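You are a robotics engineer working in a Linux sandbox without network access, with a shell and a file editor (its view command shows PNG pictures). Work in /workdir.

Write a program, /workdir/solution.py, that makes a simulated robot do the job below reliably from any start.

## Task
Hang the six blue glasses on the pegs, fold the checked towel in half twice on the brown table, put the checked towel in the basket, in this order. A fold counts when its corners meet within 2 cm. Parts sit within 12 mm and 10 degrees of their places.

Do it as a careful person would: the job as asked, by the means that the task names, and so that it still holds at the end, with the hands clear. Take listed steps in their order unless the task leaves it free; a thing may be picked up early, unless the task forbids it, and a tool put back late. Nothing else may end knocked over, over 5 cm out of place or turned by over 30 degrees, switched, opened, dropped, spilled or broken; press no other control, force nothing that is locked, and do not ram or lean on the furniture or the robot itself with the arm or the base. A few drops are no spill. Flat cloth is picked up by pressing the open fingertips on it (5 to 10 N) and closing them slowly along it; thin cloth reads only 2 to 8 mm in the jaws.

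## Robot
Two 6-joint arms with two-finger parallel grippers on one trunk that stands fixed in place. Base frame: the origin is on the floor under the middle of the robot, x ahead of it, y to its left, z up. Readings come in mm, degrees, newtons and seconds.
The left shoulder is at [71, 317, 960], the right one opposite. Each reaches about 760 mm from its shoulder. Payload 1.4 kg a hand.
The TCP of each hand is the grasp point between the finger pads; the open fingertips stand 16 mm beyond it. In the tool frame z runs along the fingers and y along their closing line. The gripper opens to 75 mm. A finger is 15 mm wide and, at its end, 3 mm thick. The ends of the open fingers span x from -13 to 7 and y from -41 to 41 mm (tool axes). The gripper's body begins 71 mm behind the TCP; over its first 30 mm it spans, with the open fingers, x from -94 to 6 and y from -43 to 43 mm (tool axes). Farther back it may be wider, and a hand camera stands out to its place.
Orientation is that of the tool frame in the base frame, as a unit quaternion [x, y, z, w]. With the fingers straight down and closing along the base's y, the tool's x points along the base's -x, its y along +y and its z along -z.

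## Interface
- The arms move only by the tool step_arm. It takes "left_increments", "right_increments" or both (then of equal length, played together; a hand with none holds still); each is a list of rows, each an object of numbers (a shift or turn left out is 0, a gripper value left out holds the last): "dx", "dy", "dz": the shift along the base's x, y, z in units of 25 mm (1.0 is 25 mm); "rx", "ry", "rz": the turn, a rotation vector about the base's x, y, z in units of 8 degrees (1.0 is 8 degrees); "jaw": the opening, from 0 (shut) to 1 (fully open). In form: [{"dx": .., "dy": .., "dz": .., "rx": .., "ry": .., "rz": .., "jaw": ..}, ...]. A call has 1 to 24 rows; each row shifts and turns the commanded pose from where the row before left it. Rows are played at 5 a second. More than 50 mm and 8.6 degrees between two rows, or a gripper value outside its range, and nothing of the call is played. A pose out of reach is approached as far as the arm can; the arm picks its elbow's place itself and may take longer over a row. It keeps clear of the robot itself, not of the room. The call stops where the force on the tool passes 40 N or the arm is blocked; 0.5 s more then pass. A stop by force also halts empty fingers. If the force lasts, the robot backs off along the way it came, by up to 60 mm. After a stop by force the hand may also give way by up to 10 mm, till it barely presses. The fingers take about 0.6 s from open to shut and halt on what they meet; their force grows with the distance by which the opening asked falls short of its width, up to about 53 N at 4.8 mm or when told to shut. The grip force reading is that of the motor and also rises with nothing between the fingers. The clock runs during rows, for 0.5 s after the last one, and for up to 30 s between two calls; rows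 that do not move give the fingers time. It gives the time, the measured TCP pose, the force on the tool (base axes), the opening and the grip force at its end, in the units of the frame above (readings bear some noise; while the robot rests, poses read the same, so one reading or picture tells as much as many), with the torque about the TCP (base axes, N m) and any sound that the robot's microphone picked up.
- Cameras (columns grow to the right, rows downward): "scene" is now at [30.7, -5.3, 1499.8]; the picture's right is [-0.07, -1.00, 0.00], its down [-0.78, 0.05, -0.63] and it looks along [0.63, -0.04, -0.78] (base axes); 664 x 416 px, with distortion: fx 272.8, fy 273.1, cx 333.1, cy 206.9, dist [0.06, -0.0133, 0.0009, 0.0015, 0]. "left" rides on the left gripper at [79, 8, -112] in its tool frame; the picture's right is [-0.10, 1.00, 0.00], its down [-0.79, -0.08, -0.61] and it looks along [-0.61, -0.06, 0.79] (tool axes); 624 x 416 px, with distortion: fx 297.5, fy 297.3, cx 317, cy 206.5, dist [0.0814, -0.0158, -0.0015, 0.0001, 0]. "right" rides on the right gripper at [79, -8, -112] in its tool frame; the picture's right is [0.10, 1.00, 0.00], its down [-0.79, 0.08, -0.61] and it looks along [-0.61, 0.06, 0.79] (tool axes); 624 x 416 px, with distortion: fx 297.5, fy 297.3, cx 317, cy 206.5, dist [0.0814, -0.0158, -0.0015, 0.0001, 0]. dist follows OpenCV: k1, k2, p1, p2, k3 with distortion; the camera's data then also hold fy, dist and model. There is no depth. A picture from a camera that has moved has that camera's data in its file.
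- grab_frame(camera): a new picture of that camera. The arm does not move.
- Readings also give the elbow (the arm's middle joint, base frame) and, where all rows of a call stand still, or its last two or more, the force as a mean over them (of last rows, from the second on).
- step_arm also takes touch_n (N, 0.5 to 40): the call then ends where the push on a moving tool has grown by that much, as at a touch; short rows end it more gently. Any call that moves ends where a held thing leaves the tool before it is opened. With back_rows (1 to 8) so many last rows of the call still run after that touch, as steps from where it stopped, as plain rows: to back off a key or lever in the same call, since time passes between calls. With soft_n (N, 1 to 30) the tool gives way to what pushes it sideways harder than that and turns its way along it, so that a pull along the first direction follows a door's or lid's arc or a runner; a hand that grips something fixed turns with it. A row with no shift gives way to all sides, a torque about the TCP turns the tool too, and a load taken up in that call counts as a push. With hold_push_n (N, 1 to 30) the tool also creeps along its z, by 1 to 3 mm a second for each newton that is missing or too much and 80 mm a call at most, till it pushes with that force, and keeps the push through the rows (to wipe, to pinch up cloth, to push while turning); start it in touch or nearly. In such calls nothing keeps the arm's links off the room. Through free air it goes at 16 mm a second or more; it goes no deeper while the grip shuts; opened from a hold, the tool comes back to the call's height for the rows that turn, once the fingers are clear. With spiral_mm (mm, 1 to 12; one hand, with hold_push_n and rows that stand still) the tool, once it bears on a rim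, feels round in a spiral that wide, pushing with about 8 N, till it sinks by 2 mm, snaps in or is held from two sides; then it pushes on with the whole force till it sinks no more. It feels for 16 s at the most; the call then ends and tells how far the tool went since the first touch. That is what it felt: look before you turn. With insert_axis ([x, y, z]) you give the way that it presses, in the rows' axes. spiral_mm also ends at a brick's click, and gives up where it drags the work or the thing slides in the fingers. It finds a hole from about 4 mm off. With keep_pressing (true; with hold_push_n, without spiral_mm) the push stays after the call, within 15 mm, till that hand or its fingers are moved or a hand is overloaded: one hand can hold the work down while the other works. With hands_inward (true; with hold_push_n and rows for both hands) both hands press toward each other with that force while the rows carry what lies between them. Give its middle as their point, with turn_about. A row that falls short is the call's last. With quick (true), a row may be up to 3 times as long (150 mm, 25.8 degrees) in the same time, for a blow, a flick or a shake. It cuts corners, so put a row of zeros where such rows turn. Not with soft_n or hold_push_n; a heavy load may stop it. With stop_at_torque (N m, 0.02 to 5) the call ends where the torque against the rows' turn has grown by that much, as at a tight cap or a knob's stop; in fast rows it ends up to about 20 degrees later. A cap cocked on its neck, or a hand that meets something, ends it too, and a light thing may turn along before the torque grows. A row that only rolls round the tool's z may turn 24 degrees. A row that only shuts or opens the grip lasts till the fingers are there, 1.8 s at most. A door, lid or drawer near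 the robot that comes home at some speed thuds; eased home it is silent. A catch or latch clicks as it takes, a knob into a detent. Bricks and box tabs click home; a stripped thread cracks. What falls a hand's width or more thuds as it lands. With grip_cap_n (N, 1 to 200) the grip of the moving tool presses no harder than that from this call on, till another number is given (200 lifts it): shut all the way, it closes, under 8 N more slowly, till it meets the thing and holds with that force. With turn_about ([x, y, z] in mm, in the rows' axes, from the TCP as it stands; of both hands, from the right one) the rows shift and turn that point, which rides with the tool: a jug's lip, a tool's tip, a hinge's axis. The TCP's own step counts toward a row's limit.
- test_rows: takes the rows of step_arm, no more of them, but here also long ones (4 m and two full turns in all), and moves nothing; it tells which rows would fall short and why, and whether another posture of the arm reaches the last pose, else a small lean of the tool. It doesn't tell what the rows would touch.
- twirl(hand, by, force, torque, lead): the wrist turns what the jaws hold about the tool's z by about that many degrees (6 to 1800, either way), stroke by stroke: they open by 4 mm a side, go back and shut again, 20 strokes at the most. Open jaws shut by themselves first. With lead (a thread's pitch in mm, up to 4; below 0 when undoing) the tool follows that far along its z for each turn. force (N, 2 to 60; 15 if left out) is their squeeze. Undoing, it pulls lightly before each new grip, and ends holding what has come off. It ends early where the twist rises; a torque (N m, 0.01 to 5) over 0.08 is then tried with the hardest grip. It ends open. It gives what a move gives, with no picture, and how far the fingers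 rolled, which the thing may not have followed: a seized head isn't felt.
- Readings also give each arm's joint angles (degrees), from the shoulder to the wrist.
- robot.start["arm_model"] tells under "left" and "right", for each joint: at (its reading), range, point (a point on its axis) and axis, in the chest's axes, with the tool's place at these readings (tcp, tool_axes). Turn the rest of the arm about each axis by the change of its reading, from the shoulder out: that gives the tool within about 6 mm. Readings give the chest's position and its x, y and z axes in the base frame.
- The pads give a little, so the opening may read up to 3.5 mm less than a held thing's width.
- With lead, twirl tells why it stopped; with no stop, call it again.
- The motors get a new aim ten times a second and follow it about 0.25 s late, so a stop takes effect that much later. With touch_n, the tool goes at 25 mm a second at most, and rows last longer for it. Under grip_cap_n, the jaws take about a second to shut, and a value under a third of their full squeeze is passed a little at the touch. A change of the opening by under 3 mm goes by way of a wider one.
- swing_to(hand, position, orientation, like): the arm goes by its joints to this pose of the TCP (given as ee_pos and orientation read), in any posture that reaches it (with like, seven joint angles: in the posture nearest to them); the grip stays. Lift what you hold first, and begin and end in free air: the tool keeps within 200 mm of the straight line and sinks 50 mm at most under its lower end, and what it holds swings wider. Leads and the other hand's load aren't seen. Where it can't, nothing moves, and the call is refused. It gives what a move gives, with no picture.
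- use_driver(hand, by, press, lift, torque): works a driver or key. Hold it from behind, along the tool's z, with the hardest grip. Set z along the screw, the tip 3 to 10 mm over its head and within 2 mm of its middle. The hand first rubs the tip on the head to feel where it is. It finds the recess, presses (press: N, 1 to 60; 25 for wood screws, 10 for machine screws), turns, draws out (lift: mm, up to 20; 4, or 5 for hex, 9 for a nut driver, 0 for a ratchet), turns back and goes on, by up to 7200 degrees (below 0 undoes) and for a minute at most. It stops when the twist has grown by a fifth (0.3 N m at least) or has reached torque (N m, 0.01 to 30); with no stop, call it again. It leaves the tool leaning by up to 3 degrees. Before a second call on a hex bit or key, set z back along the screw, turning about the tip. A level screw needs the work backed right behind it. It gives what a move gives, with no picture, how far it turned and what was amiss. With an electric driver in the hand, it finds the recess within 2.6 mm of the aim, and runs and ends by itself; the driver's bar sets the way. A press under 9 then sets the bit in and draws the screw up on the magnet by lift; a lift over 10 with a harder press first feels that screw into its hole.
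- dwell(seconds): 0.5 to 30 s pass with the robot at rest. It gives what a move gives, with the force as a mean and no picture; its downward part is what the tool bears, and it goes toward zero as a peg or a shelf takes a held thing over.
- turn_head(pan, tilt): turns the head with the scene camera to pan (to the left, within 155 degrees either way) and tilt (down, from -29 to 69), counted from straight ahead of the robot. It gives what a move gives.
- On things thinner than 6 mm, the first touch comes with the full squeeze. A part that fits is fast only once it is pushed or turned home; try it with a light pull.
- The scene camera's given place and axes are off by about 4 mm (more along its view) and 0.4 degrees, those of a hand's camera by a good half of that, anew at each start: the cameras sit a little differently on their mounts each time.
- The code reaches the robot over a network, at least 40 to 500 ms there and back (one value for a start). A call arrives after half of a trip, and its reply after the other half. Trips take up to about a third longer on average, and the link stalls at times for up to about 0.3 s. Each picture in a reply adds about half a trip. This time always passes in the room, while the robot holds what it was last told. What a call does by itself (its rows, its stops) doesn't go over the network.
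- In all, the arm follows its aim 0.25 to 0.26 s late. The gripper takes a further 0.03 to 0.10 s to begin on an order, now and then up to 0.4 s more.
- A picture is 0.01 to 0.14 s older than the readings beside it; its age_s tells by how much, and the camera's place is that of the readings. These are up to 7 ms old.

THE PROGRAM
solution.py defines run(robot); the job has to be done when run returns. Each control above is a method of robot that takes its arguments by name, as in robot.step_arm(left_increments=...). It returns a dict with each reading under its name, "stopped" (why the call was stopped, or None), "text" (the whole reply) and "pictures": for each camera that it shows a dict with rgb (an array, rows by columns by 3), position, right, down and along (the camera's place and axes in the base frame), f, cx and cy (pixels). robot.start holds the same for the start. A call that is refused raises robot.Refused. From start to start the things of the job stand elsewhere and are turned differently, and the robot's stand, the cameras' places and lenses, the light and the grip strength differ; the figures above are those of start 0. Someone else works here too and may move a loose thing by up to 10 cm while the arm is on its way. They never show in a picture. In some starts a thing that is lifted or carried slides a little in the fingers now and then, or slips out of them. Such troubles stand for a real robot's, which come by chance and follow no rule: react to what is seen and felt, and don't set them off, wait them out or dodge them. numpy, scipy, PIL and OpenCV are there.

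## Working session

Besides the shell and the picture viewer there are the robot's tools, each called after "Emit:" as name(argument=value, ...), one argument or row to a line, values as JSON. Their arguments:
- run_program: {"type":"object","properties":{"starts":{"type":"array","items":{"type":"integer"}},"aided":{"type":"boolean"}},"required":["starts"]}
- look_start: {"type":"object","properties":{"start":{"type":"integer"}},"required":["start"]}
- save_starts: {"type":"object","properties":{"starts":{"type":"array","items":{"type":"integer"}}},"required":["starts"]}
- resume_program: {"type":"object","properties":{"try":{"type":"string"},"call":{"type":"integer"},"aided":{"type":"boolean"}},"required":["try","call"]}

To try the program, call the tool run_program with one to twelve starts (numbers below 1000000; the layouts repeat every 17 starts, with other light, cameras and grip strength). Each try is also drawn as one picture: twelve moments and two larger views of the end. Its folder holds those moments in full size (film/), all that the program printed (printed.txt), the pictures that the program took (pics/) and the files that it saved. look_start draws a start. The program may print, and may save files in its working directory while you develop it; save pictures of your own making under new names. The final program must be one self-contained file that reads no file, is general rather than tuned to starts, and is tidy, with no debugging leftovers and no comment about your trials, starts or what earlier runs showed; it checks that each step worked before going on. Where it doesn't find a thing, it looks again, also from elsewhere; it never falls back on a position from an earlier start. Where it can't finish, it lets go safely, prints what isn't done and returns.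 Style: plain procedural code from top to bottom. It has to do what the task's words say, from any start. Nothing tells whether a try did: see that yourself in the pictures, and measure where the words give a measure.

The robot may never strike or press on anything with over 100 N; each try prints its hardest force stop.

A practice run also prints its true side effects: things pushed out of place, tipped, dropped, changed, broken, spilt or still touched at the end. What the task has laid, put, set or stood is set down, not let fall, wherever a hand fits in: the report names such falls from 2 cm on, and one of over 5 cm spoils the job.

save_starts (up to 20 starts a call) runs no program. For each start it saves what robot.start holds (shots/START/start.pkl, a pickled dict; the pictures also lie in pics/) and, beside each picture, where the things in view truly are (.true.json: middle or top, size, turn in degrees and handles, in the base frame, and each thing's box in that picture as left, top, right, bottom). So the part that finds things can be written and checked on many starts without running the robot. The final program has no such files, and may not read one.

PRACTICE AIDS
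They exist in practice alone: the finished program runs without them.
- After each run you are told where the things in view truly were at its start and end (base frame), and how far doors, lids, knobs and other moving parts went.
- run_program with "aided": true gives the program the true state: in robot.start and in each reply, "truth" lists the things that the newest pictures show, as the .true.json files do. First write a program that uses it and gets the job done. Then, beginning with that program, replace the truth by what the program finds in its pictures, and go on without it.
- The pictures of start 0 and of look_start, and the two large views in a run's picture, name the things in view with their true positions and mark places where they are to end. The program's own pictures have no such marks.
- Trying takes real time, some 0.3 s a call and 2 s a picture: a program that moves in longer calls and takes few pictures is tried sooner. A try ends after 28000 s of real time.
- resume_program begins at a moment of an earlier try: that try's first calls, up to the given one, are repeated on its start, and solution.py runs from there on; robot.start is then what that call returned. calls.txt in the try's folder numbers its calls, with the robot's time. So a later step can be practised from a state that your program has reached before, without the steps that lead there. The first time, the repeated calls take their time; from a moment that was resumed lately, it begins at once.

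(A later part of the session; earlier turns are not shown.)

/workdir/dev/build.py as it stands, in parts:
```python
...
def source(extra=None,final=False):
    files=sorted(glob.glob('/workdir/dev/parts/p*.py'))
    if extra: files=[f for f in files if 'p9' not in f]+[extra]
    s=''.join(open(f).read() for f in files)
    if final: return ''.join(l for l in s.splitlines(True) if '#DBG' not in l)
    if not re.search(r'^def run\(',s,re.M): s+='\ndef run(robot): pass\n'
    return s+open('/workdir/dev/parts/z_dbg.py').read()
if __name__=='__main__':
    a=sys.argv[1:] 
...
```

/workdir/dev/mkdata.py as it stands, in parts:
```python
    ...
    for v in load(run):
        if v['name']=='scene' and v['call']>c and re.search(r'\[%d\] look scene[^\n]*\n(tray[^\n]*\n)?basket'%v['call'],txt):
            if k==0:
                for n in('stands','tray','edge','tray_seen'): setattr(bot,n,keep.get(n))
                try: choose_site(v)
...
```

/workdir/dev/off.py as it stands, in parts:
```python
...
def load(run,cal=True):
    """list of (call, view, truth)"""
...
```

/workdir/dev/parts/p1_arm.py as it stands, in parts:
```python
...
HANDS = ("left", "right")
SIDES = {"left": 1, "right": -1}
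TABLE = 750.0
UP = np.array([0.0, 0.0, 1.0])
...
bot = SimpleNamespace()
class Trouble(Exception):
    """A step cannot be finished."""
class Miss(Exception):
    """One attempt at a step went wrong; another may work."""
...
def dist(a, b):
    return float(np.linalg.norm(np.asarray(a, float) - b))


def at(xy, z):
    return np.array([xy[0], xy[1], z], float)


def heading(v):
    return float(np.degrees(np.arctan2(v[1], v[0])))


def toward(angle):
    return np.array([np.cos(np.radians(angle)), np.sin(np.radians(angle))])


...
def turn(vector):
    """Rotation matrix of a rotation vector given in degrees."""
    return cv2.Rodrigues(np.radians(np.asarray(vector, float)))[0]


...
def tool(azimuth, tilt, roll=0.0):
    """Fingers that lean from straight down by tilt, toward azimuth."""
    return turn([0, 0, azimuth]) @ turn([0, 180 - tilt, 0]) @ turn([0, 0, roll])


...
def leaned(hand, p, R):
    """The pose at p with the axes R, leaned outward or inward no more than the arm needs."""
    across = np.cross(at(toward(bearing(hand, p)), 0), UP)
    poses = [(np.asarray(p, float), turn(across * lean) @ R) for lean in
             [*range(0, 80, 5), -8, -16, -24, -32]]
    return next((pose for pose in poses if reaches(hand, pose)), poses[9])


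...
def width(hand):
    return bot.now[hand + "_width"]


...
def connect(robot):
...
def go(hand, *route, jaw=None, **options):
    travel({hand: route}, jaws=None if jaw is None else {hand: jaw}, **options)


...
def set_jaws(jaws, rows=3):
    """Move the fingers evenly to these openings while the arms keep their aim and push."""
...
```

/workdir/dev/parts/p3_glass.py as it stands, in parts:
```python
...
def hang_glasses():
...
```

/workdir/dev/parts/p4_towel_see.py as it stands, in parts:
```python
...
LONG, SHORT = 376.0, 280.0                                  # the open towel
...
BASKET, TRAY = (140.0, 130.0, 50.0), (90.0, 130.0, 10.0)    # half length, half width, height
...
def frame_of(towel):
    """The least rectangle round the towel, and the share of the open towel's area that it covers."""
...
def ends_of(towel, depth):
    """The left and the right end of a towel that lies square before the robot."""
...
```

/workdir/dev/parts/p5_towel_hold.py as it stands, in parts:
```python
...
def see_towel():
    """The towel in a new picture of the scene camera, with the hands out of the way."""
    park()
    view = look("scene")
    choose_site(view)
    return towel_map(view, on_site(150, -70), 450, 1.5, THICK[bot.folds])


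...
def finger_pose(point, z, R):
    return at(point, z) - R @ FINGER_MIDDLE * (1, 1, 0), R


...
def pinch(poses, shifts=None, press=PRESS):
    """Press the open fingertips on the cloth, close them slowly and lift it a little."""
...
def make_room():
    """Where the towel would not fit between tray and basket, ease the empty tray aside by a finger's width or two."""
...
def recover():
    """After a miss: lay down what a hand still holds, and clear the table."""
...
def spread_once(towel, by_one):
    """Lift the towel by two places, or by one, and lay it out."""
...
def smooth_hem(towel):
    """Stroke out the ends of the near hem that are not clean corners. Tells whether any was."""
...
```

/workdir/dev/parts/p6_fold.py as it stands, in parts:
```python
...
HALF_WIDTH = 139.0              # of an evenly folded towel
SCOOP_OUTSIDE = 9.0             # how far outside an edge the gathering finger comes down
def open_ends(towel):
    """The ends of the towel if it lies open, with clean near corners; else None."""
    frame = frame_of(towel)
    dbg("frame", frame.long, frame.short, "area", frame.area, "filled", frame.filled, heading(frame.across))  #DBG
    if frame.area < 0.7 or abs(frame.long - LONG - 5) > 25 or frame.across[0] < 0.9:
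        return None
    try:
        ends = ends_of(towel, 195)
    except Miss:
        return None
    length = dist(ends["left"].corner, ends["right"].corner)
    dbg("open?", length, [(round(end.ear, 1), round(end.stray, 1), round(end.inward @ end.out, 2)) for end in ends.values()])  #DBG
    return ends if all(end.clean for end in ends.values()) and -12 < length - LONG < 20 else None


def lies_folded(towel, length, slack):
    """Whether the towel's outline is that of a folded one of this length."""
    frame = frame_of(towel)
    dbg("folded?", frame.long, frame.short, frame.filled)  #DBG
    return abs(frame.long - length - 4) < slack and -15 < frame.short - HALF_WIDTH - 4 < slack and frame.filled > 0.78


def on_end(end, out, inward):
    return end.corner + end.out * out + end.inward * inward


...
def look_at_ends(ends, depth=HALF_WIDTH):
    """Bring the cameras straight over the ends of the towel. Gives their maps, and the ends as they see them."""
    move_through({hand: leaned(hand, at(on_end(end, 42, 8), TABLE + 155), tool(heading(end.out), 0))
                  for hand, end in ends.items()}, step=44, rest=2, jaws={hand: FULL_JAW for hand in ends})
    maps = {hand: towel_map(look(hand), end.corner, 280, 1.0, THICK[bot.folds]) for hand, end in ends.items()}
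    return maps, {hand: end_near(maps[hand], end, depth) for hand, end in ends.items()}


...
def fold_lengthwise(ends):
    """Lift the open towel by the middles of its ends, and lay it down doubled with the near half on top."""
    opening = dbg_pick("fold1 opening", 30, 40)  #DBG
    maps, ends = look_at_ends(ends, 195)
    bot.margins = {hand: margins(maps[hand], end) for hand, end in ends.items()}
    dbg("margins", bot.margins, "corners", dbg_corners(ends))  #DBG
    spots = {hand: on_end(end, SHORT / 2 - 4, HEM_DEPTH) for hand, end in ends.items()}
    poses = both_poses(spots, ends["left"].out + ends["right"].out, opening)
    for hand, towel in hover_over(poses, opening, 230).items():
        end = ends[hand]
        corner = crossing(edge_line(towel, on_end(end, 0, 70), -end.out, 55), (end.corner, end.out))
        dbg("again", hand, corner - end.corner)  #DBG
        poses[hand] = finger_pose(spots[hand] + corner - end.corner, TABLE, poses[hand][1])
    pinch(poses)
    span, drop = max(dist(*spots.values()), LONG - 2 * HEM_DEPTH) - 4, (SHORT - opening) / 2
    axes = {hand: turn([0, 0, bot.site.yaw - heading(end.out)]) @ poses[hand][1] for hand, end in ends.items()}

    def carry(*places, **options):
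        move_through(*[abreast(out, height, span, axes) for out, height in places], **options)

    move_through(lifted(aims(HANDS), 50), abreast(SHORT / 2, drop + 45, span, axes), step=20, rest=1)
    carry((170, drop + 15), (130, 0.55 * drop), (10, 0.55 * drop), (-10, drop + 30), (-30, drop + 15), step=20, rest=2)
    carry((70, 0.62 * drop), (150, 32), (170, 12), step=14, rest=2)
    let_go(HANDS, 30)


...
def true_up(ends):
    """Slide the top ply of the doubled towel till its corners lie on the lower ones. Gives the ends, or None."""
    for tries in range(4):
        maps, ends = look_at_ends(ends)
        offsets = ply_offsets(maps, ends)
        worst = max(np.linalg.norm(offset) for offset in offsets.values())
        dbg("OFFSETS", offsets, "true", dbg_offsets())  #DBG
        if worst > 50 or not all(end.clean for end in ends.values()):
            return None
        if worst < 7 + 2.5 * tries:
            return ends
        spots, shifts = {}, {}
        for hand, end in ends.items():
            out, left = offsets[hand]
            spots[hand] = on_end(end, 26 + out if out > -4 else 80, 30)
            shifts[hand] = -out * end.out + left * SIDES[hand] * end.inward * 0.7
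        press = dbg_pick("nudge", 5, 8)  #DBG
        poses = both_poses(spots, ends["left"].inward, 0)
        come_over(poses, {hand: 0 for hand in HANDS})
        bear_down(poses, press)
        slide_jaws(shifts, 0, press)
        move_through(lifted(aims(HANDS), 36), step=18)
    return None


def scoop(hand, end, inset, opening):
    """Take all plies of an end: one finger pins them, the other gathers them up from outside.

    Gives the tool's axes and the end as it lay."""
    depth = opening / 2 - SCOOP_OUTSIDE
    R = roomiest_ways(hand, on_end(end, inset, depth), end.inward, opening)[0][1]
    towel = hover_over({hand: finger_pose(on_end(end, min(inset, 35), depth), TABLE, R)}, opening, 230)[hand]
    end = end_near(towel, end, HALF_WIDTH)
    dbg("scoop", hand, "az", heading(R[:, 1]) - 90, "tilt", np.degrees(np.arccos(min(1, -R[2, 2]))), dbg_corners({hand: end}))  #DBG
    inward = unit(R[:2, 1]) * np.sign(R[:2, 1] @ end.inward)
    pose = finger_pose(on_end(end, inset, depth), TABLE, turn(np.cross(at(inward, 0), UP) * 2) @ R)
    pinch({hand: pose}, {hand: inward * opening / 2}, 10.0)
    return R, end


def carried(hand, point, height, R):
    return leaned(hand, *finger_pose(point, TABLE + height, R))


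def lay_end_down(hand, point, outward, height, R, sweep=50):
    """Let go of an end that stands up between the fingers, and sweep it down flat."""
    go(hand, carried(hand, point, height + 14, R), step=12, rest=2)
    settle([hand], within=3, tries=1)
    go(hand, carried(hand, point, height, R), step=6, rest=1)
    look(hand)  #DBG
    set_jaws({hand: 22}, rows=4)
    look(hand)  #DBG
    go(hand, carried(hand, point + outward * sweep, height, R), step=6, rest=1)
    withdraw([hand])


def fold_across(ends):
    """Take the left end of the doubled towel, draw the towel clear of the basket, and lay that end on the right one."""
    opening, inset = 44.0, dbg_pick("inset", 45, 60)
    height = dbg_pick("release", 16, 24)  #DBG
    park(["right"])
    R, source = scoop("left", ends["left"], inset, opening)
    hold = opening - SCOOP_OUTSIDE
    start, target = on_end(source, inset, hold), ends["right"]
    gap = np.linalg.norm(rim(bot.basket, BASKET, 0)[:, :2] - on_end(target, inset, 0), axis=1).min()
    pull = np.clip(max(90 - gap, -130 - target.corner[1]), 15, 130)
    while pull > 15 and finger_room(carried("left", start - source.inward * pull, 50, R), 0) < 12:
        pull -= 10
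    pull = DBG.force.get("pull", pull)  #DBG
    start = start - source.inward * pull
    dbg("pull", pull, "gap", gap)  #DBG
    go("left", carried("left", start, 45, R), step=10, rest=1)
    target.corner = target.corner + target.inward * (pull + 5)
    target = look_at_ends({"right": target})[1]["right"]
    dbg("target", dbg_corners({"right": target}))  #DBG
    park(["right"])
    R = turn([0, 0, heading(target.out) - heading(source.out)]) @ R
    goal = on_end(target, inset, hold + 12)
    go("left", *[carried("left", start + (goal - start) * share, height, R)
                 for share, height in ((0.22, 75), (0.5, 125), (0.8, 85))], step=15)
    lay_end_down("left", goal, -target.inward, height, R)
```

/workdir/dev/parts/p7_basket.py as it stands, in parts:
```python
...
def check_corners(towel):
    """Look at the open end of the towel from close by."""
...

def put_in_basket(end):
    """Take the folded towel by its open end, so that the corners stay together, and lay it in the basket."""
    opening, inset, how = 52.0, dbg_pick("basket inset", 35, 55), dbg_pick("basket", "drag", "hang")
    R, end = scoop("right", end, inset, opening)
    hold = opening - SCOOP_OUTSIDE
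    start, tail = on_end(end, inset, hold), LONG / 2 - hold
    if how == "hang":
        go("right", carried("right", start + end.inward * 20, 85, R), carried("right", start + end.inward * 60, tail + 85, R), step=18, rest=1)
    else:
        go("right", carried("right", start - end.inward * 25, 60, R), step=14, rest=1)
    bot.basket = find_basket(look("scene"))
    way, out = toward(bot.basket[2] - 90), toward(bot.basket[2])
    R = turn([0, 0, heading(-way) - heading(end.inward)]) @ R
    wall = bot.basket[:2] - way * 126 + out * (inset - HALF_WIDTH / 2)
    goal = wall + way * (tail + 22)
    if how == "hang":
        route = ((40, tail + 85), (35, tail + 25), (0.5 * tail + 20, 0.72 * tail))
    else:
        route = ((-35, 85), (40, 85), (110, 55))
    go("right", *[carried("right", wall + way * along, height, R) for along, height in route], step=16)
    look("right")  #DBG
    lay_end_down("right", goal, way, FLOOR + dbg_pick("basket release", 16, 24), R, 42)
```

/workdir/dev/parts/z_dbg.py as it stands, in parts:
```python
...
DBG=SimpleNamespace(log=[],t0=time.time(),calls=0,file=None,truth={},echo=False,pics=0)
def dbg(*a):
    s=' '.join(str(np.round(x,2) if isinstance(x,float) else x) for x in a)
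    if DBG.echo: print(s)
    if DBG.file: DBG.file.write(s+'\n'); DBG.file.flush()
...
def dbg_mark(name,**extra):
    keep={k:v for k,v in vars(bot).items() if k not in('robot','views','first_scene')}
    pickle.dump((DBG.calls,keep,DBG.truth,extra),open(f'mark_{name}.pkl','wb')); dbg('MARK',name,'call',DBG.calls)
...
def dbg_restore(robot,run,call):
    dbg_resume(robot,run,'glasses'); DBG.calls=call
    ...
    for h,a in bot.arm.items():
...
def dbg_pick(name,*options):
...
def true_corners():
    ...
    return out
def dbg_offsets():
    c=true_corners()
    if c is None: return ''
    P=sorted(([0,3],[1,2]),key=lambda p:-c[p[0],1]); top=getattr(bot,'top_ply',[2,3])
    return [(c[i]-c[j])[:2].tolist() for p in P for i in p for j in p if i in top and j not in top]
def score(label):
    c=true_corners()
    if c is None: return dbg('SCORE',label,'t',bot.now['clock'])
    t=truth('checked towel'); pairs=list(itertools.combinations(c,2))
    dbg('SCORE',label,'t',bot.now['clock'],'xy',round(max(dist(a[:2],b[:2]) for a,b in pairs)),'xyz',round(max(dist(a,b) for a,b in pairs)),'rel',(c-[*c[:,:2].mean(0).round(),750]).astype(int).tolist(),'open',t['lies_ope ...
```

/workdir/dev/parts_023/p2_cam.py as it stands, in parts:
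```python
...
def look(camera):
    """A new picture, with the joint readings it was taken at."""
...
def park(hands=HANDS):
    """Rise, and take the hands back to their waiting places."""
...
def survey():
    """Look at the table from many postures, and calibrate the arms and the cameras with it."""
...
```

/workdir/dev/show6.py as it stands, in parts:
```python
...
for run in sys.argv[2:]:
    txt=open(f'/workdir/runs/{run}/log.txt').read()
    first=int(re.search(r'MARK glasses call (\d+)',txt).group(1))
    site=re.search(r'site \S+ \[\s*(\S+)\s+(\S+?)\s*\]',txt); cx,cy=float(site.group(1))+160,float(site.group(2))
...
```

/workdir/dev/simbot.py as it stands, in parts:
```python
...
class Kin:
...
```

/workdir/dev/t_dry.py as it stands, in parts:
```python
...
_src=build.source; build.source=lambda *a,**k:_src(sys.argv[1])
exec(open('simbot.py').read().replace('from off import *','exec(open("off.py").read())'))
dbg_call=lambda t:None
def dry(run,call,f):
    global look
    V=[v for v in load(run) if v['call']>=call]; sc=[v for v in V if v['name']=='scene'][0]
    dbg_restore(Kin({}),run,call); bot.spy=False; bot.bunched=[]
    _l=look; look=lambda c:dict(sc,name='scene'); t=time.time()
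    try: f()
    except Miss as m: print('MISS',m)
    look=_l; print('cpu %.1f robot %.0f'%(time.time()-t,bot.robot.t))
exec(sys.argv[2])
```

```bash
cd /workdir/dev; cat > parts/p9_run.py <<'EOF'


# ---------------------------------------------------------------- the job

STEPS = 60                      # of work on the towel, at the most


def spread_step(towel):
    """Bring the towel nearer to lying open: stroke its hem, or lift it and lay it out anew."""
    stroked, bot.stroked = bot.stroked, True
    if stroked or not smooth_hem(towel):
        bot.rounds += 1
        spread_once(towel, by_one=bot.rounds % 6 == 0)
        bot.stroked = False


def towel_step():
    """Look at the towel, and take the step that its state asks for. Tells whether all is done."""
    towel = see_towel()
    score(f"state{bot.folds}")  #DBG
    if bot.folds == 0:
        ends = bot.misses < 3 and open_ends(towel)
        if ends:
            fold_lengthwise(ends)
            bot.folds, bot.rounds = 1, 0
        else:
            spread_step(towel)
    elif bot.folds == 1:
        ends = bot.misses < 3 and lies_folded(towel, LONG, 45) and true_up(ends_of(towel, HALF_WIDTH))
        if ends:
            dbg_mark(f"strip{DBG.calls}")  #DBG
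            fold_across(ends)
        bot.folds = 2 if ends else 0
    else:
        end = bot.misses < 3 and lies_folded(towel, LONG / 2, 45) and check_corners(towel)
        if end and in_basket(towel):
            return True
        if end:
            put_in_basket(end)
        else:
            bot.folds = 0
    return False


def fold_and_stow():
    bot.folds, bot.misses, bot.rounds, bot.stroked = 0, 0, 0, True
    bot.bunched, bot.dice = [], np.random.default_rng(0)
    bot.dice = np.random.default_rng(int(abs(bot.arm["left"].errors.sum()) * 1e6))  #DBG
    make_room()
    for _ in range(STEPS):
        if dbg_late(): raise Trouble("late")  #DBG
        try:
            if towel_step():
                dbg("DONE", bot.now["clock"]); bot.folds = 0; continue  #DBG
                return
            bot.misses = 0
        except Miss as miss:
            dbg("MISS", miss)  #DBG
            bot.misses += 1
            recover()
    raise Trouble("the towel does not lie neatly folded in the basket")


def run(robot):
    connect(robot)
    left_to_do = ["hanging the glasses", "folding the towel and putting it in the basket"]
    try:
        survey()
        hang_glasses()
        left_to_do.pop(0)
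        park()
        dbg_mark("glasses")  #DBG
        fold_and_stow()
        park()
    except (Trouble, Miss, robot.Refused) as trouble:
        dbg("TROUBLE", repr(trouble))  #DBG
        print(f"Not done: {'; '.join(left_to_do)} ({trouble}).")
EOF
python3 - <<'EOF'
import re
def sub(f,a,b,n=1):
    s=open(f).read(); assert a in s,(f,a); open(f,'w').write(s.replace(a,b) if n==0 else s.replace(a,b,n))
f='parts/p6_fold.py'
sub(f,'''    maps, ends = look_at_ends(ends, 195)
''','''    maps, ends = look_at_ends(ends, 195)
    dbg_top()  #DBG
''')
sub(f,'''        worst = max(np.linalg.norm(offset) for offset in offsets.values())
        dbg("OFFSETS", offsets, "true", dbg_offsets())  #DBG
''','''        offsets = dbg_offsets(offsets, ends)  #DBG
        worst = max(np.linalg.norm(offset) for offset in offsets.values())
''')
sub(f,'''        if worst > 50 or not all(end.clean for end in ends.values()):
            return None''','''        if worst > 50 or max(end.ear for end in ends.values()) > 25:
            return None''')
sub(f,'''    pose = finger_pose(on_end(end, inset, depth), TABLE, turn(np.cross(at(inward, 0), UP) * 2) @ R)
    pinch({hand: pose}, {hand: inward * opening / 2}, 10.0)
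''','''    roll, press = dbg_pick("roll", 2, 4, 6), dbg_pick("press", 9, 15)
    pose = finger_pose(on_end(end, inset, depth), TABLE, turn(np.cross(at(inward, 0), UP) * roll) @ R)
    pinch({hand: pose}, {hand: inward * opening / 2}, press)
    look(hand)  #DBG
    if width(hand) > 5.5:
        lay_end_down(hand, on_end(end, inset, opening - SCOOP_OUTSIDE), -inward, 14, R)
        raise Miss("the plies jammed in the fingers")
''')
sub(f,'opening, inset = 44.0, dbg_pick("inset", 45, 60)','opening, inset = dbg_pick("fold2 opening", 44, 52), dbg_pick("inset", 45, 65)')
sub(f,'''    go(hand, carried(hand, point, height, R), step=6, rest=1)
    look(hand)  #DBG
    set_jaws({hand: 22}, rows=4)
    look(hand)  #DBG
''','''    go(hand, carried(hand, point, height, R), step=6, rest=1)
    dbg("lay", point, outward, height); look(hand)  #DBG
    set_jaws({hand: 22}, rows=4)
    look(hand)  #DBG
''')
f='parts/p7_basket.py'
sub(f,'dbg_pick("basket inset", 35, 55), dbg_pick("basket", "drag", "hang")','dbg_pick("basket inset", 40, 60), dbg_pick("basket", "drag", "drag", "hang")')
sub(f,'''def put_in_basket(end):''','''def in_basket(towel):
    inside = (frame_of(towel).corners - bot.basket[:2]) @ np.c_[toward(bot.basket[2]), toward(bot.basket[2] + 90)]
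    return bool((np.abs(inside) < np.add(BASKET[:2], 5)).all())


def put_in_basket(end):''')
sub(f,'''    return end


def in_basket''','''    dbg_side_look(end)  #DBG
    return end


def in_basket''')
f='parts/z_dbg.py'
s=open(f).read()
a=s.index('def dbg_offsets'); b=s.index('def score')
s=s[:a]+'''def dbg_top():
    c=true_corners()
    if c is not None: bot.top_ply=list(np.argsort(c[:,0])[:2])
def dbg_offsets(seen,ends):
    c=true_corners()
    if c is None or not hasattr(bot,'top_ply'): dbg('OFFSETS',seen); return seen
    top=sorted(c[bot.top_ply,:2],key=lambda p:-p[1]); low=sorted(np.delete(c,bot.top_ply,0)[:,:2],key=lambda p:-p[1])
    true={h:(a-b)@np.c_[ends[h].out,-SIDES[h]*ends[h].inward] for h,a,b in zip(HANDS,top,low)}
    dbg('OFFSETS',seen,'true',true); return true if DBG.cheat else seen
DBG.cheat=True; DBG.limit=3900
def dbg_late(): return time.time()-DBG.t0>DBG.limit
def dbg_side_look(end):
    h='right'
    if dist(end.corner,bot.basket[:2])>170:
        go(h,leaned(h,at(on_end(end,35,8),TABLE+75),tool(heading(end.out),0)),step=30,rest=2); look(h)
'''+s[b:]
open(f,'w').write(s)
EOF
python3 build.py && cat simbot.py | head -50
```

```text
"""a kinematic stand-in for the robot: catches exceptions and unreachable poses offline"""
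from off import *
import off
class Kin:
    Refused=RuntimeError
    def __init__(s,pics): s.pics=pics; s.w={h:75. for h in HANDS}; s.t=0; s.grip=3.
    def step_arm(s,**kw):
        r=dict(bot.now,stopped=None,text='')
        for h in HANDS:
            rows=kw.get(h+'_increments')
            if rows is None: continue
            for row in rows:
                assert np.linalg.norm([row[k] for k in('dx','dy','dz')])*25<=50 and np.linalg.norm([row[k] for k in('rx','ry','rz')])*8<=8.6,row
                if 'jaw' in row: assert 0<=row['jaw']<=1; s.w[h]=max(row['jaw']*75,s.grip)
            a=bot.arm[h]; q=np.zeros(7); q[a.used]=a.sent+DROOP-FRICTION*a.side; r[h+'_joint angles']=q; r[h+'_width']=s.w[h]; n=len(rows)
        s.t+=0.2*n+0.5; r['clock']=round(s.t,1)
        c=clearance({h:bot.arm[h].aim for h in HANDS})
        if c<5: print('CLEARANCE',c,[bot.arm[h].aim[0] for h in HANDS])
        return r
    def grab_frame(s,camera): return dict(pictures={camera:s.pics[camera]})
```

```bash
cd /workdir/dev; python3 - <<'EOF'
def sub(f,a,b,n=1):
    s=open(f).read(); assert a in s,(f,a); open(f,'w').write(s.replace(a,b) if n==0 else s.replace(a,b,n))
sub('parts/p9_run.py','''            recover()
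    raise Trouble("the towel does not''','''            recover()
        except Exception: dbg_crash(); bot.misses += 1; recover()  #DBG
    raise Trouble("the towel does not''')
open('parts/z_dbg.py','a').write('''def dbg_crash():
    import traceback; dbg('CRASH',traceback.format_exc())
''')
EOF
cat > t_d3.py <<'EOF'
# dry run of towel_step on recorded scene pictures
import build,sys,re
exec(open('simbot.py').read().replace('from off import *','exec(open("off.py").read())'))
dbg_call=lambda t:None; dbg_mark=lambda *a:None
keys=('SHORT','STROKE','chosen','open?','folded?','MISS','OFFSETS','PAD')
dbg=lambda *a:print('  ',*[np.round(x,1) if isinstance(x,float) else x for x in a]) if a[0] in keys else None
def step(run,v,folds,base=None):
    global look
    dbg_restore(Kin({}),base or run,v['call'] if not base else 161); bot.bunched=[]; bot.folds=folds; bot.misses=0; bot.rounds=0; bot.stroked=False; bot.dice=np.random.default_rng(0); bot.margins={h:np.zeros(2) for h in HANDS}
    _l=look; look=lambda c:dict(v,name='scene'); t=time.time()
    try: towel_step()
    except Miss as m: print('   MISS',m)
    look=_l; print(run,v['call'],'cpu %.1f robot %.0f'%(time.time()-t,bot.robot.t))
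if __name__=='__main__':
  for run in sys.argv[1:]:
    txt=open(f'/workdir/runs/{run}/log.txt').read(); first=int(re.search(r'MARK glasses call (\d+)',txt).group(1))
    for v in load(run):
        if v['name']=='scene' and v['call']>first and re.search(r'\[%d\] look scene[^\n]*\nbasket'%v['call'],txt):
            step(run,v,0)
            if run.endswith('123') and v['call']>150: step(run,v,1)
EOF
python3 build.py; time python3 t_d3.py 014_start123 014_start135 014_start125 2>&1 | tail -80
```

```text
   chosen 0
014_start123 33 cpu 1.8 robot 46
   STROKE left [490.6 -57.7] length 204 to go 117.9
   STROKE right [ 533.3 -126.5] length 84 to go 117.9
014_start123 53 cpu 1.3 robot 24
   STROKE left [466.2  -5.6] length 156 to go 117.9
014_start123 72 cpu 0.8 robot 13
   chosen 0
014_start123 85 cpu 1.6 robot 33
   open? 360.5 [(np.float64(2.5), np.float64(1.9), np.float64(-0.16)), (np.float64(6.3), np.float64(1.8), np.float64(-0.1))]
   STROKE right [405.9 -91.9] length 168 to go 117.9
014_start123 102 cpu 0.8 robot 13
   open? 374.8 [(np.float64(4.4), np.float64(1.1), np.float64(-0.04)), (np.float64(3.8), np.float64(0.7), np.float64(-0.0))]
014_start123 118 cpu 1.8 robot 31
   chosen 0
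014_start123 137 cpu 1.4 robot 33
   chosen 0
014_start123 161 cpu 1.4 robot 33
   folded? 379.8 148.7 0.9
   OFFSETS {'left': array([-30. ,  18.5]), 'right': array([-26.3,  18.5])} true {'left': array([-31.5, 138.4]), 'right': array([ -7.4, 116.7])}
014_start123 161 cpu 1.1 robot 3
   chosen 0
014_start135 33 cpu 1.8 robot 45
   STROKE left [522.9  40.8] length 168 to go 117.9
   STROKE right [556.3 -45.9] length 204 to go 117.9
014_start135 53 cpu 1.2 robot 24
   STROKE left [516.1  48. ] length 168 to go 114.2
   STROKE right [512.9 -30.7] length 180 to go 114.2
014_start135 71 cpu 1.1 robot 24
   open? 369.2 [(np.float64(3.0), np.float64(1.1), np.float64(-0.03)), (np.float64(8.6), np.float64(2.6), np.float64(-0.06))]
014_start135 87 cpu 1.5 robot 30
   open? 345.0 [(np.float64(6.4), np.float64(1.0), np.float64(-0.08)), (np.float64(3.8), np.float64(3.6), np.float64(-0.48))]
   STROKE left [398.4  63.2] length 132 to go 117.9
   STROKE right [409.3 -47.2] length 144 to go 117.9
014_start135 103 cpu 1.0 robot 22
   STROKE right [443.1 -46.2] length 168 to go 117.9
014_start135 120 cpu 0.8 robot 13
   open? 369.6 [(np.float64(7.1), np.float64(1.1), np.float64(-0.06)), (np.float64(7.7), np.float64(1.5), np.float64(-0.15))]
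014_start135 138 cpu 1.8 robot 31
   open? 370.4 [(np.float64(2.5), np.float64(1.0), np.float64(-0.0)), (np.float64(7.1), np.float64(2.0), np.float64(-0.17))]
014_start135 154 cpu 1.5 robot 30
   chosen 0
014_start125 33 cpu 1.9 robot 46
   STROKE left [563.3  18.5] length 204 to go 117.9
   STROKE right [581.6 -66.3] length 192 to go 117.9
014_start125 53 cpu 1.3 robot 25
   chosen 0
014_start125 70 cpu 1.9 robot 44
   chosen 0
014_start125 91 cpu 1.8 robot 42
   STROKE right [534.8 -57.6] length 132 to go 117.9
014_start125 114 cpu 0.7 robot 12
   STROKE right [474.7 -69.8] length 156 to go 116.2
014_start125 131 cpu 0.7 robot 13
   open? 353.0 [(np.float64(2.3), np.float64(0.7), np.float64(-0.02)), (np.float64(8.9), np.float64(5.7), np.float64(-0.03))]
   STROKE right [465.2 -82.1] length 144 to go 117.9
014_start125 148 cpu 0.7 robot 12
   open? 362.4 [(np.float64(4.1), np.float64(0.8), np.float64(-0.06)), (np.float64(2.4), np.float64(1.8), np.float64(-0.03))]
   STROKE right [425.  -75.8] length 204 to go 117.9
014_start125 165 cpu 0.7 robot 13
real	0m35.042s
user	0m34.477s
sys	0m1.002s
```

Emit:
run_program(
  starts=[137,138,139,140,141,142,143,144,145,146,147,148],
  aided=true,
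)

```text
start 137: the program ran to its end; ended at 1282 s after 678 calls; force stops 0; side effects: none; picture: runs/025_start137/film.png
truly, at the start (base frame, mm): 
truly, at the end (base frame, mm): blue glass middle [516.0, 537.0, 805.0], turned -117.0 degrees; blue glass middle [517.0, 464.0, 805.0], turned -95.0 degrees; blue glass middle [516.0, 384.0, 805.0], turned -73.0 degrees; blue glass middle [591.0, 459.0, 805.0], turned -99.0 degrees; blue glass middle [591.0, 386.0, 805.0], turned -62.0 degrees; checked towel middle [482.0, 88.0, 755.0], its own corners [[551.0, 254.0, 773.0], [577.0, -75.0, 778.0], [395.0, -101.0, 753.0], [393.0, 260.0, 751.0]], 75% lying open; brown table top [596.0, -143.0, 750.0], turned -90.0 degrees; glass stand middle [550.0, 460.0, 787.0], turned -90.0 degrees; basket middle [458.0, -267.0, 775.0], turned -101.0 degrees; draining tray middle [358.0, 436.0, 755.0], turned -89.0 degrees; large soup plate middle [834.0, -226.0, 777.0], turned 40.0 degrees; large soup plate middle [834.0, -226.0, 769.0], turned -80.0 degrees; large soup plate middle [840.0, 110.0, 769.0], turned 160.0 degrees; flowered plate middle [831.0, 537.0, 813.0], turned -78.0 degrees; lettered plate middle [832.0, 538.0, 821.0], turned -90.0 degrees; ribbed plate middle [830.0, 538.0, 806.0], turned -115.0 degrees
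Not done: folding the towel and putting it in the basket (late).

start 138: the program ran to its end; ended at 1255 s after 610 calls; force stops 0; side effects: none; picture: runs/025_start138/film.png
truly, at the start (base frame, mm): 
truly, at the end (base frame, mm): blue glass middle [513.0, 437.0, 805.0], turned -107.0 degrees; blue glass middle [513.0, 365.0, 805.0], turned -94.0 degrees; blue glass middle [515.0, 285.0, 805.0], turned -40.0 degrees; blue glass middle [585.0, 429.0, 805.0], turned -119.0 degrees; blue glass middle [587.0, 360.0, 805.0], turned -7.0 degrees; checked towel middle [418.0, -24.0, 753.0], its own corners [[369.0, -218.0, 751.0], [350.0, 152.0, 760.0], [355.0, 159.0, 757.0], [373.0, -201.0, 768.0]], 49% lying open; brown table top [595.0, -244.0, 750.0], turned -90.0 degrees; towel basket top [456.0, -399.0, 754.0], turned -83.0 degrees; basket middle [456.0, -399.0, 775.0], turned -83.0 degrees; draining tray middle [355.0, 344.0, 755.0], turned -92.0 degrees; glass stand middle [550.0, 360.0, 787.0], turned -90.0 degrees; microfibre cloth middle [678.0, -471.0, 769.0], its own corners [[608.0, -458.0, 798.0], [677.0, -476.0, 753.0], [725.0, -511.0, 753.0], [679.0, -477.0, 791.0]], 30% lying open
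Not done: folding the towel and putting it in the basket (late).

start 139: the program ran to its end; ended at 1401 s after 737 calls; force stops 0; side effects: none; picture: runs/025_start139/film.png
truly, at the start (base frame, mm): blue glass middle [490.0, 521.0, 801.0], turned -86.0 degrees; blue glass middle [496.0, 434.0, 801.0], turned -86.0 degrees; blue glass middle [502.0, 346.0, 801.0], turned -86.0 degrees; blue glass middle [400.0, 515.0, 801.0], turned -86.0 degrees; blue glass middle [406.0, 427.0, 801.0], turned -86.0 degrees; blue glass middle [412.0, 340.0, 801.0], turned -86.0 degrees; checked towel middle [521.0, 118.0, 774.0], its own corners [[510.0, 139.0, 751.0], [525.0, 23.0, 763.0], [530.0, 114.0, 813.0], [509.0, 256.0, 751.0]], 21% lying open; brown table top [695.0, -144.0, 750.0], turned -90.0 degrees; towel basket top [538.0, -289.0, 754.0], turned -66.0 degrees; draining tray middle [451.0, 430.0, 755.0], turned -86.0 degrees
truly, at the end (base frame, mm): blue glass middle [612.0, 456.0, 805.0], turned -47.0 degrees; blue glass middle [609.0, 387.0, 805.0], turned -50.0 degrees; blue glass middle [688.0, 461.0, 805.0], turned -51.0 degrees; blue glass middle [686.0, 384.0, 805.0], turned -77.0 degrees; checked towel middle [537.0, 108.0, 753.0], its own corners [[425.0, 296.0, 751.0], [406.0, -78.0, 751.0], [629.0, -80.0, 765.0], [594.0, 270.0, 753.0]], 84% lying open; brown table top [695.0, -144.0, 750.0], turned -90.0 degrees; glass stand middle [650.0, 460.0, 787.0], turned -90.0 degrees; basket middle [538.0, -289.0, 775.0], turned -66.0 degrees; draining tray middle [451.0, 430.0, 755.0], turned -86.0 degrees; microfibre cloth middle [779.0, -370.0, 770.0], its own corners [[709.0, -365.0, 803.0], [776.0, -374.0, 753.0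], [824.0, -411.0, 753.0], [779.0, -374.0, 792.0]], 29% lying open; large soup plate middle [934.0, -226.0, 777.0], turned 40.0 degrees; large soup plate middle [933.0, -227.0, 769.0], turned -80.0 degrees; large soup plate middle [940.0, 110.0, 769.0], turned 160.0 degrees; flowered plate middle [931.0, 536.0, 813.0], turned -78.0 degrees; lettered plate middle [932.0, 537.0, 821.0], turned -90.0 degrees; ribbed plate middle [930.0, 537.0, 806.0], turned -115.0 degrees
Not done: folding the towel and putting it in the basket (late).

start 140: the program ran to its end; ended at 1390 s after 650 calls; force stops 0; side effects: none; picture: runs/025_start140/film.png
truly, at the start (base frame, mm): blue glass middle [458.0, 373.0, 801.0], turned -97.0 degrees; blue glass middle [447.0, 286.0, 801.0], turned -97.0 degrees; blue glass middle [437.0, 199.0, 801.0], turned -97.0 degrees; blue glass middle [368.0, 384.0, 801.0], turned -97.0 degrees; blue glass middle [358.0, 297.0, 801.0], turned -97.0 degrees; blue glass middle [347.0, 210.0, 801.0], turned -97.0 degrees; checked towel middle [471.0, -32.0, 774.0], its own corners [[460.0, -11.0, 751.0], [474.0, -127.0, 763.0], [480.0, -36.0, 813.0], [459.0, 106.0, 751.0]], 21% lying open; towel basket top [440.0, -409.0, 754.0], turned -89.0 degrees; draining tray middle [403.0, 292.0, 755.0], turned -97.0 degrees; basket middle [440.0, -409.0, 775.0], turned -89.0 degrees
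truly, at the end (base frame, mm): blue glass middle [565.0, 238.0, 805.0], turned -43.0 degrees; blue glass middle [637.0, 382.0, 805.0], turned -169.0 degrees; blue glass middle [638.0, 307.0, 805.0], turned -44.0 degrees; checked towel middle [470.0, -66.0, 754.0], its own corners [[367.0, 139.0, 758.0], [349.0, -220.0, 767.0], [586.0, -252.0, 765.0], [542.0, 73.0, 759.0]], 80% lying open; brown table top [645.0, -294.0, 750.0], turned -90.0 degrees; towel basket top [441.0, -410.0, 754.0], turned -89.0 degrees; basket middle [441.0, -410.0, 775.0], turned -89.0 degrees; draining tray middle [403.0, 292.0, 755.0], turned -97.0 degrees; glass stand middle [600.0, 310.0, 787.0], turned -90.0 degrees
Not done: folding the towel and putting it in the basket (late).

start 141: the program ran to its end; ended at 1346 s after 720 calls; force stops 0; side effects: none; picture: runs/025_start141/film.png
truly, at the start (base frame, mm): blue glass middle [493.0, 536.0, 801.0], turned -87.0 degrees; blue glass middle [497.0, 449.0, 801.0], turned -87.0 degrees; blue glass middle [502.0, 361.0, 801.0], turned -87.0 degrees; blue glass middle [403.0, 532.0, 801.0], turned -87.0 degrees; blue glass middle [408.0, 444.0, 801.0], turned -87.0 degrees; blue glass middle [412.0, 356.0, 801.0], turned -87.0 degrees; checked towel middle [521.0, 118.0, 774.0], its own corners [[510.0, 139.0, 751.0], [525.0, 23.0, 763.0], [530.0, 114.0, 813.0], [509.0, 256.0, 751.0]], 21% lying open; brown table top [695.0, -144.0, 750.0], turned -90.0 degrees; towel basket top [541.0, -297.0, 754.0], turned -89.0 degrees; draining tray middle [452.0, 446.0, 755.0], turned -87.0 degrees
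truly, at the end (base frame, mm): blue glass middle [611.0, 531.0, 805.0], turned -155.0 degrees; blue glass middle [610.0, 457.0, 805.0], turned -78.0 degrees; blue glass middle [683.0, 529.0, 805.0], turned -89.0 degrees; blue glass middle [684.0, 459.0, 805.0], turned -55.0 degrees; blue glass middle [686.0, 385.0, 805.0], turned -68.0 degrees; checked towel middle [530.0, 24.0, 756.0], its own corners [[621.0, 179.0, 761.0], [341.0, 90.0, 752.0], [377.0, -17.0, 766.0], [565.0, -51.0, 765.0]], 56% lying open; brown table top [695.0, -144.0, 750.0], turned -90.0 degrees; towel basket top [541.0, -297.0, 754.0], turned -89.0 degrees; glass stand middle [650.0, 460.0, 787.0], turned -90.0 degrees; basket middle [541.0, -297.0, 775.0], turned -89.0 degrees; large soup plate middle [940.0, 110.0, 769.0], turned 160.0 degrees; draining tray middle [452.0, 446.0, 755.0], turned -87.0 degrees; large soup plate middle [934.0, -226.0, 777.0], turned 40.0 degrees; large soup plate middle [933.0, -227.0, 769.0], turned -80.0 degrees; microfibre cloth middle [777.0, -371.0, 768.0], its own corners [[684.0, -349.0, 781.0], [776.0, -374.0, 753.0], [826.0, -413.0, 753.0], [779.0, -374.0, 792.0]], 31% lying open
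Not done: folding the towel and putting it in the basket (late).

start 142: the program ran to its end; ended at 1370 s after 739 calls; force stops 0; side effects: none; picture: runs/025_start142/film.png
truly, at the start (base frame, mm): 
truly, at the end (base frame, mm): blue glass middle [612.0, 283.0, 805.0], turned -32.0 degrees; blue glass middle [611.0, 356.0, 805.0], turned -80.0 degrees; blue glass middle [686.0, 289.0, 805.0], turned -66.0 degrees; checked towel middle [463.0, -7.0, 754.0], its own corners [[415.0, 183.0, 751.0], [431.0, -193.0, 751.0], [387.0, -198.0, 751.0], [410.0, 164.0, 751.0]], 54% lying open; towel basket top [557.0, -391.0, 754.0], turned -105.0 degrees; draining tray middle [455.0, 360.0, 755.0], turned -90.0 degrees; basket middle [557.0, -391.0, 775.0], turned -105.0 degrees; glass stand middle [650.0, 360.0, 787.0], turned -90.0 degrees; large soup plate middle [934.0, -326.0, 777.0], turned 40.0 degrees; large soup plate middle [933.0, -327.0, 769.0], turned -80.0 degrees
Not done: folding the towel and putting it in the basket (late).

start 143: the program ran to its end; ended at 1276 s after 599 calls; force stops 0; side effects: none; picture: runs/025_start143/film.png
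truly, at the start (base frame, mm): 
truly, at the end (base frame, mm): blue glass middle [616.0, 355.0, 805.0], turned -41.0 degrees; blue glass middle [613.0, 283.0, 805.0], turned -56.0 degrees; blue glass middle [690.0, 287.0, 805.0], turned -66.0 degrees; checked towel middle [506.0, -13.0, 756.0], its own corners [[566.0, 207.0, 751.0], [480.0, -133.0, 754.0], [478.0, -237.0, 751.0], [358.0, 101.0, 757.0]], 60% lying open; brown table top [695.0, -244.0, 750.0], turned -90.0 degrees; basket middle [525.0, -401.0, 775.0], turned -94.0 degrees; glass stand middle [650.0, 360.0, 787.0], turned -90.0 degrees; draining tray middle [455.0, 360.0, 755.0], turned -90.0 degrees; microfibre cloth middle [777.0, -471.0, 767.0], its own corners [[668.0, -438.0, 756.0], [776.0, -474.0, 753.0], [826.0, -513.0, 753.0], [779.0, -475.0, 791.0]], 31% lying open; large soup plate middle [934.0, -326.0, 777.0], turned 40.0 degrees; large soup plate middle [933.0, -327.0, 769.0], turned -80.0 degrees; large soup plate middle [940.0, 10.0, 769.0], turned 160.0 degrees; tumbler middle [660.0, -625.0, 796.0], turned -90.0 degrees
Not done: folding the towel and putting it in the basket (late).

start 144: the program ran to its end; ended at 1354 s after 680 calls; force stops 0; side effects: none; picture: runs/025_start144/film.png
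truly, at the start (base frame, mm): 
truly, at the end (base frame, mm): blue glass middle [517.0, 434.0, 805.0], turned -66.0 degrees; blue glass middle [591.0, 508.0, 805.0], turned -92.0 degrees; blue glass middle [591.0, 435.0, 805.0], turned -81.0 degrees; checked towel middle [428.0, 122.0, 754.0], its own corners [[373.0, -64.0, 767.0], [380.0, 306.0, 760.0], [364.0, 304.0, 761.0], [388.0, -65.0, 762.0]], 49% lying open; brown table top [595.0, -94.0, 750.0], turned -90.0 degrees; basket middle [389.0, -245.0, 775.0], turned -90.0 degrees; glass stand middle [550.0, 510.0, 787.0], turned -90.0 degrees; draining tray middle [355.0, 498.0, 755.0], turned -95.0 degrees; microfibre cloth middle [677.0, -321.0, 767.0], its own corners [[568.0, -288.0, 756.0], [676.0, -324.0, 753.0], [726.0, -363.0, 753.0], [679.0, -325.0, 791.0]], 31% lying open; large soup plate middle [834.0, -176.0, 777.0], turned 40.0 degrees; large soup plate middle [833.0, -177.0, 769.0], turned -80.0 degrees; large soup plate middle [840.0, 160.0, 769.0], turned 160.0 degrees; tumbler middle [560.0, -475.0, 796.0], turned -90.0 degrees
Not done: folding the towel and putting it in the basket (late).

start 145: the program ran to its end; ended at 1229 s after 605 calls; force stops 2, the hardest at 40 N; side effects: none; picture: runs/025_start145/film.png
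truly, at the start (base frame, mm): 
truly, at the end (base frame, mm): blue glass middle [469.0, 482.0, 805.0], turned -108.0 degrees; blue glass middle [469.0, 407.0, 805.0], turned -95.0 degrees; blue glass middle [468.0, 341.0, 805.0], turned -31.0 degrees; blue glass middle [546.0, 410.0, 805.0], turned -72.0 degrees; blue glass middle [547.0, 338.0, 805.0], turned 32.0 degrees; checked towel middle [456.0, 32.0, 756.0], its own corners [[445.0, -146.0, 751.0], [436.0, 209.0, 755.0], [329.0, 197.0, 751.0], [452.0, -20.0, 751.0]], 52% lying open; brown table top [546.0, -193.0, 750.0], turned -90.0 degrees; towel basket top [380.0, -275.0, 754.0], turned -95.0 degrees; basket middle [380.0, -275.0, 775.0], turned -95.0 degrees; draining tray middle [307.0, 407.0, 755.0], turned -95.0 degrees; glass stand middle [505.0, 410.0, 787.0], turned -88.0 degrees; large soup plate middle [784.0, -276.0, 777.0], turned 40.0 degrees; large soup plate middle [784.0, -276.0, 769.0], turned -80.0 degrees; large soup plate middle [790.0, 60.0, 769.0], turned 160.0 degrees
Not done: folding the towel and putting it in the basket (late).

start 146: the program ran to its end; ended at 1344 s after 572 calls; force stops 0; side effects: none; picture: runs/025_start146/film.png
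truly, at the start (base frame, mm): blue glass middle [491.0, 435.0, 801.0], turned -86.0 degrees; blue glass middle [497.0, 347.0, 801.0], turned -86.0 degrees; blue glass middle [503.0, 260.0, 801.0], turned -86.0 degrees; blue glass middle [401.0, 429.0, 801.0], turned -86.0 degrees; blue glass middle [407.0, 341.0, 801.0], turned -86.0 degrees; blue glass middle [413.0, 254.0, 801.0], turned -86.0 degrees; checked towel middle [521.0, 18.0, 774.0], its own corners [[510.0, 39.0, 751.0], [524.0, -77.0, 763.0], [530.0, 14.0, 813.0], [509.0, 156.0, 751.0]], 21% lying open; brown table top [696.0, -243.0, 750.0], turned -90.0 degrees; towel basket top [529.0, -326.0, 754.0], turned -68.0 degrees; draining tray middle [452.0, 344.0, 755.0], turned -86.0 degrees
truly, at the end (base frame, mm): blue glass middle [687.0, 284.0, 805.0], turned -56.0 degrees; blue glass middle [616.0, 362.0, 805.0], turned -49.0 degrees; blue glass middle [613.0, 286.0, 805.0], turned -36.0 degrees; blue glass middle [684.0, 433.0, 805.0], turned -67.0 degrees; blue glass middle [687.0, 359.0, 805.0], turned -77.0 degrees; blue glass middle [617.0, 434.0, 805.0], turned -87.0 degrees; checked towel middle [510.0, 32.0, 760.0], its own corners [[383.0, -116.0, 757.0], [567.0, -15.0, 773.0], [468.0, 183.0, 766.0], [482.0, -102.0, 753.0]], 41% lying open; brown table top [696.0, -243.0, 750.0], turned -90.0 degrees; draining tray middle [453.0, 354.0, 755.0], turned -87.0 degrees; basket middle [533.0, -332.0, 775.0], turned -70.0 degrees; glass stand middle [650.0, 360.0, 787.0], turned -90.0 degrees; large soup plate middle [940.0, 10.0, 769.0], turned 160.0 degrees
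Not done: folding the towel and putting it in the basket (late).

start 147: the program ran to its end; ended at 1392 s after 734 calls; force stops 0; side effects: none; picture: runs/025_start147/film.png
truly, at the start (base frame, mm): 
truly, at the end (base frame, mm): blue glass middle [512.0, 586.0, 805.0], turned -123.0 degrees; blue glass middle [512.0, 511.0, 805.0], turned -103.0 degrees; blue glass middle [515.0, 433.0, 805.0], turned -64.0 degrees; blue glass middle [586.0, 578.0, 805.0], turned -114.0 degrees; blue glass middle [591.0, 508.0, 805.0], turned -95.0 degrees; blue glass middle [591.0, 435.0, 805.0], turned -66.0 degrees; checked towel middle [459.0, 199.0, 766.0], its own corners [[458.0, 321.0, 787.0], [432.0, 32.0, 767.0], [439.0, 40.0, 751.0], [511.0, 338.0, 778.0]], 18% lying open; draining tray middle [272.0, 406.0, 755.0], turned -38.0 degrees; glass stand middle [550.0, 510.0, 787.0], turned -90.0 degrees; basket middle [424.0, -211.0, 775.0], turned -105.0 degrees; large soup plate middle [840.0, 160.0, 769.0], turned 160.0 degrees; microfibre cloth middle [677.0, -321.0, 767.0], its own corners [[568.0, -288.0, 756.0], [676.0, -324.0, 753.0], [726.0, -363.0, 753.0], [679.0, -325.0, 791.0]], 31% lying open; large soup plate middle [834.0, -176.0, 777.0], turned 40.0 degrees; large soup plate middle [833.0, -177.0, 769.0], turned -80.0 degrees
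Not done: folding the towel and putting it in the basket (late).

start 148: the program ran to its end; ended at 1310 s after 617 calls; force stops 0; side effects: none; picture: runs/025_start148/film.png
truly, at the start (base frame, mm): 
truly, at the end (base frame, mm): blue glass middle [515.0, 285.0, 805.0], turned -40.0 degrees; blue glass middle [589.0, 284.0, 805.0], turned -61.0 degrees; checked towel middle [482.0, -54.0, 761.0], its own corners [[492.0, -84.0, 773.0], [546.0, 122.0, 772.0], [328.0, 57.0, 751.0], [428.0, -179.0, 756.0]], 47% lying open; brown table top [595.0, -244.0, 750.0], turned -90.0 degrees; towel basket top [412.0, -360.0, 754.0], turned -92.0 degrees; glass stand middle [550.0, 360.0, 787.0], turned -90.0 degrees; basket middle [412.0, -360.0, 775.0], turned -92.0 degrees; draining tray middle [359.0, 355.0, 755.0], turned -90.0 degrees; large soup plate middle [840.0, 10.0, 769.0], turned 160.0 degrees; large soup plate middle [834.0, -326.0, 777.0], turned 40.0 degrees; large soup plate middle [833.0, -327.0, 769.0], turned -80.0 degrees; microfibre cloth middle [677.0, -471.0, 767.0], its own corners [[568.0, -438.0, 756.0], [676.0, -474.0, 753.0], [726.0, -513.0, 753.0], [679.0, -475.0, 791.0]], 31% lying open
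Not done: folding the towel and putting it in the basket (late).
```

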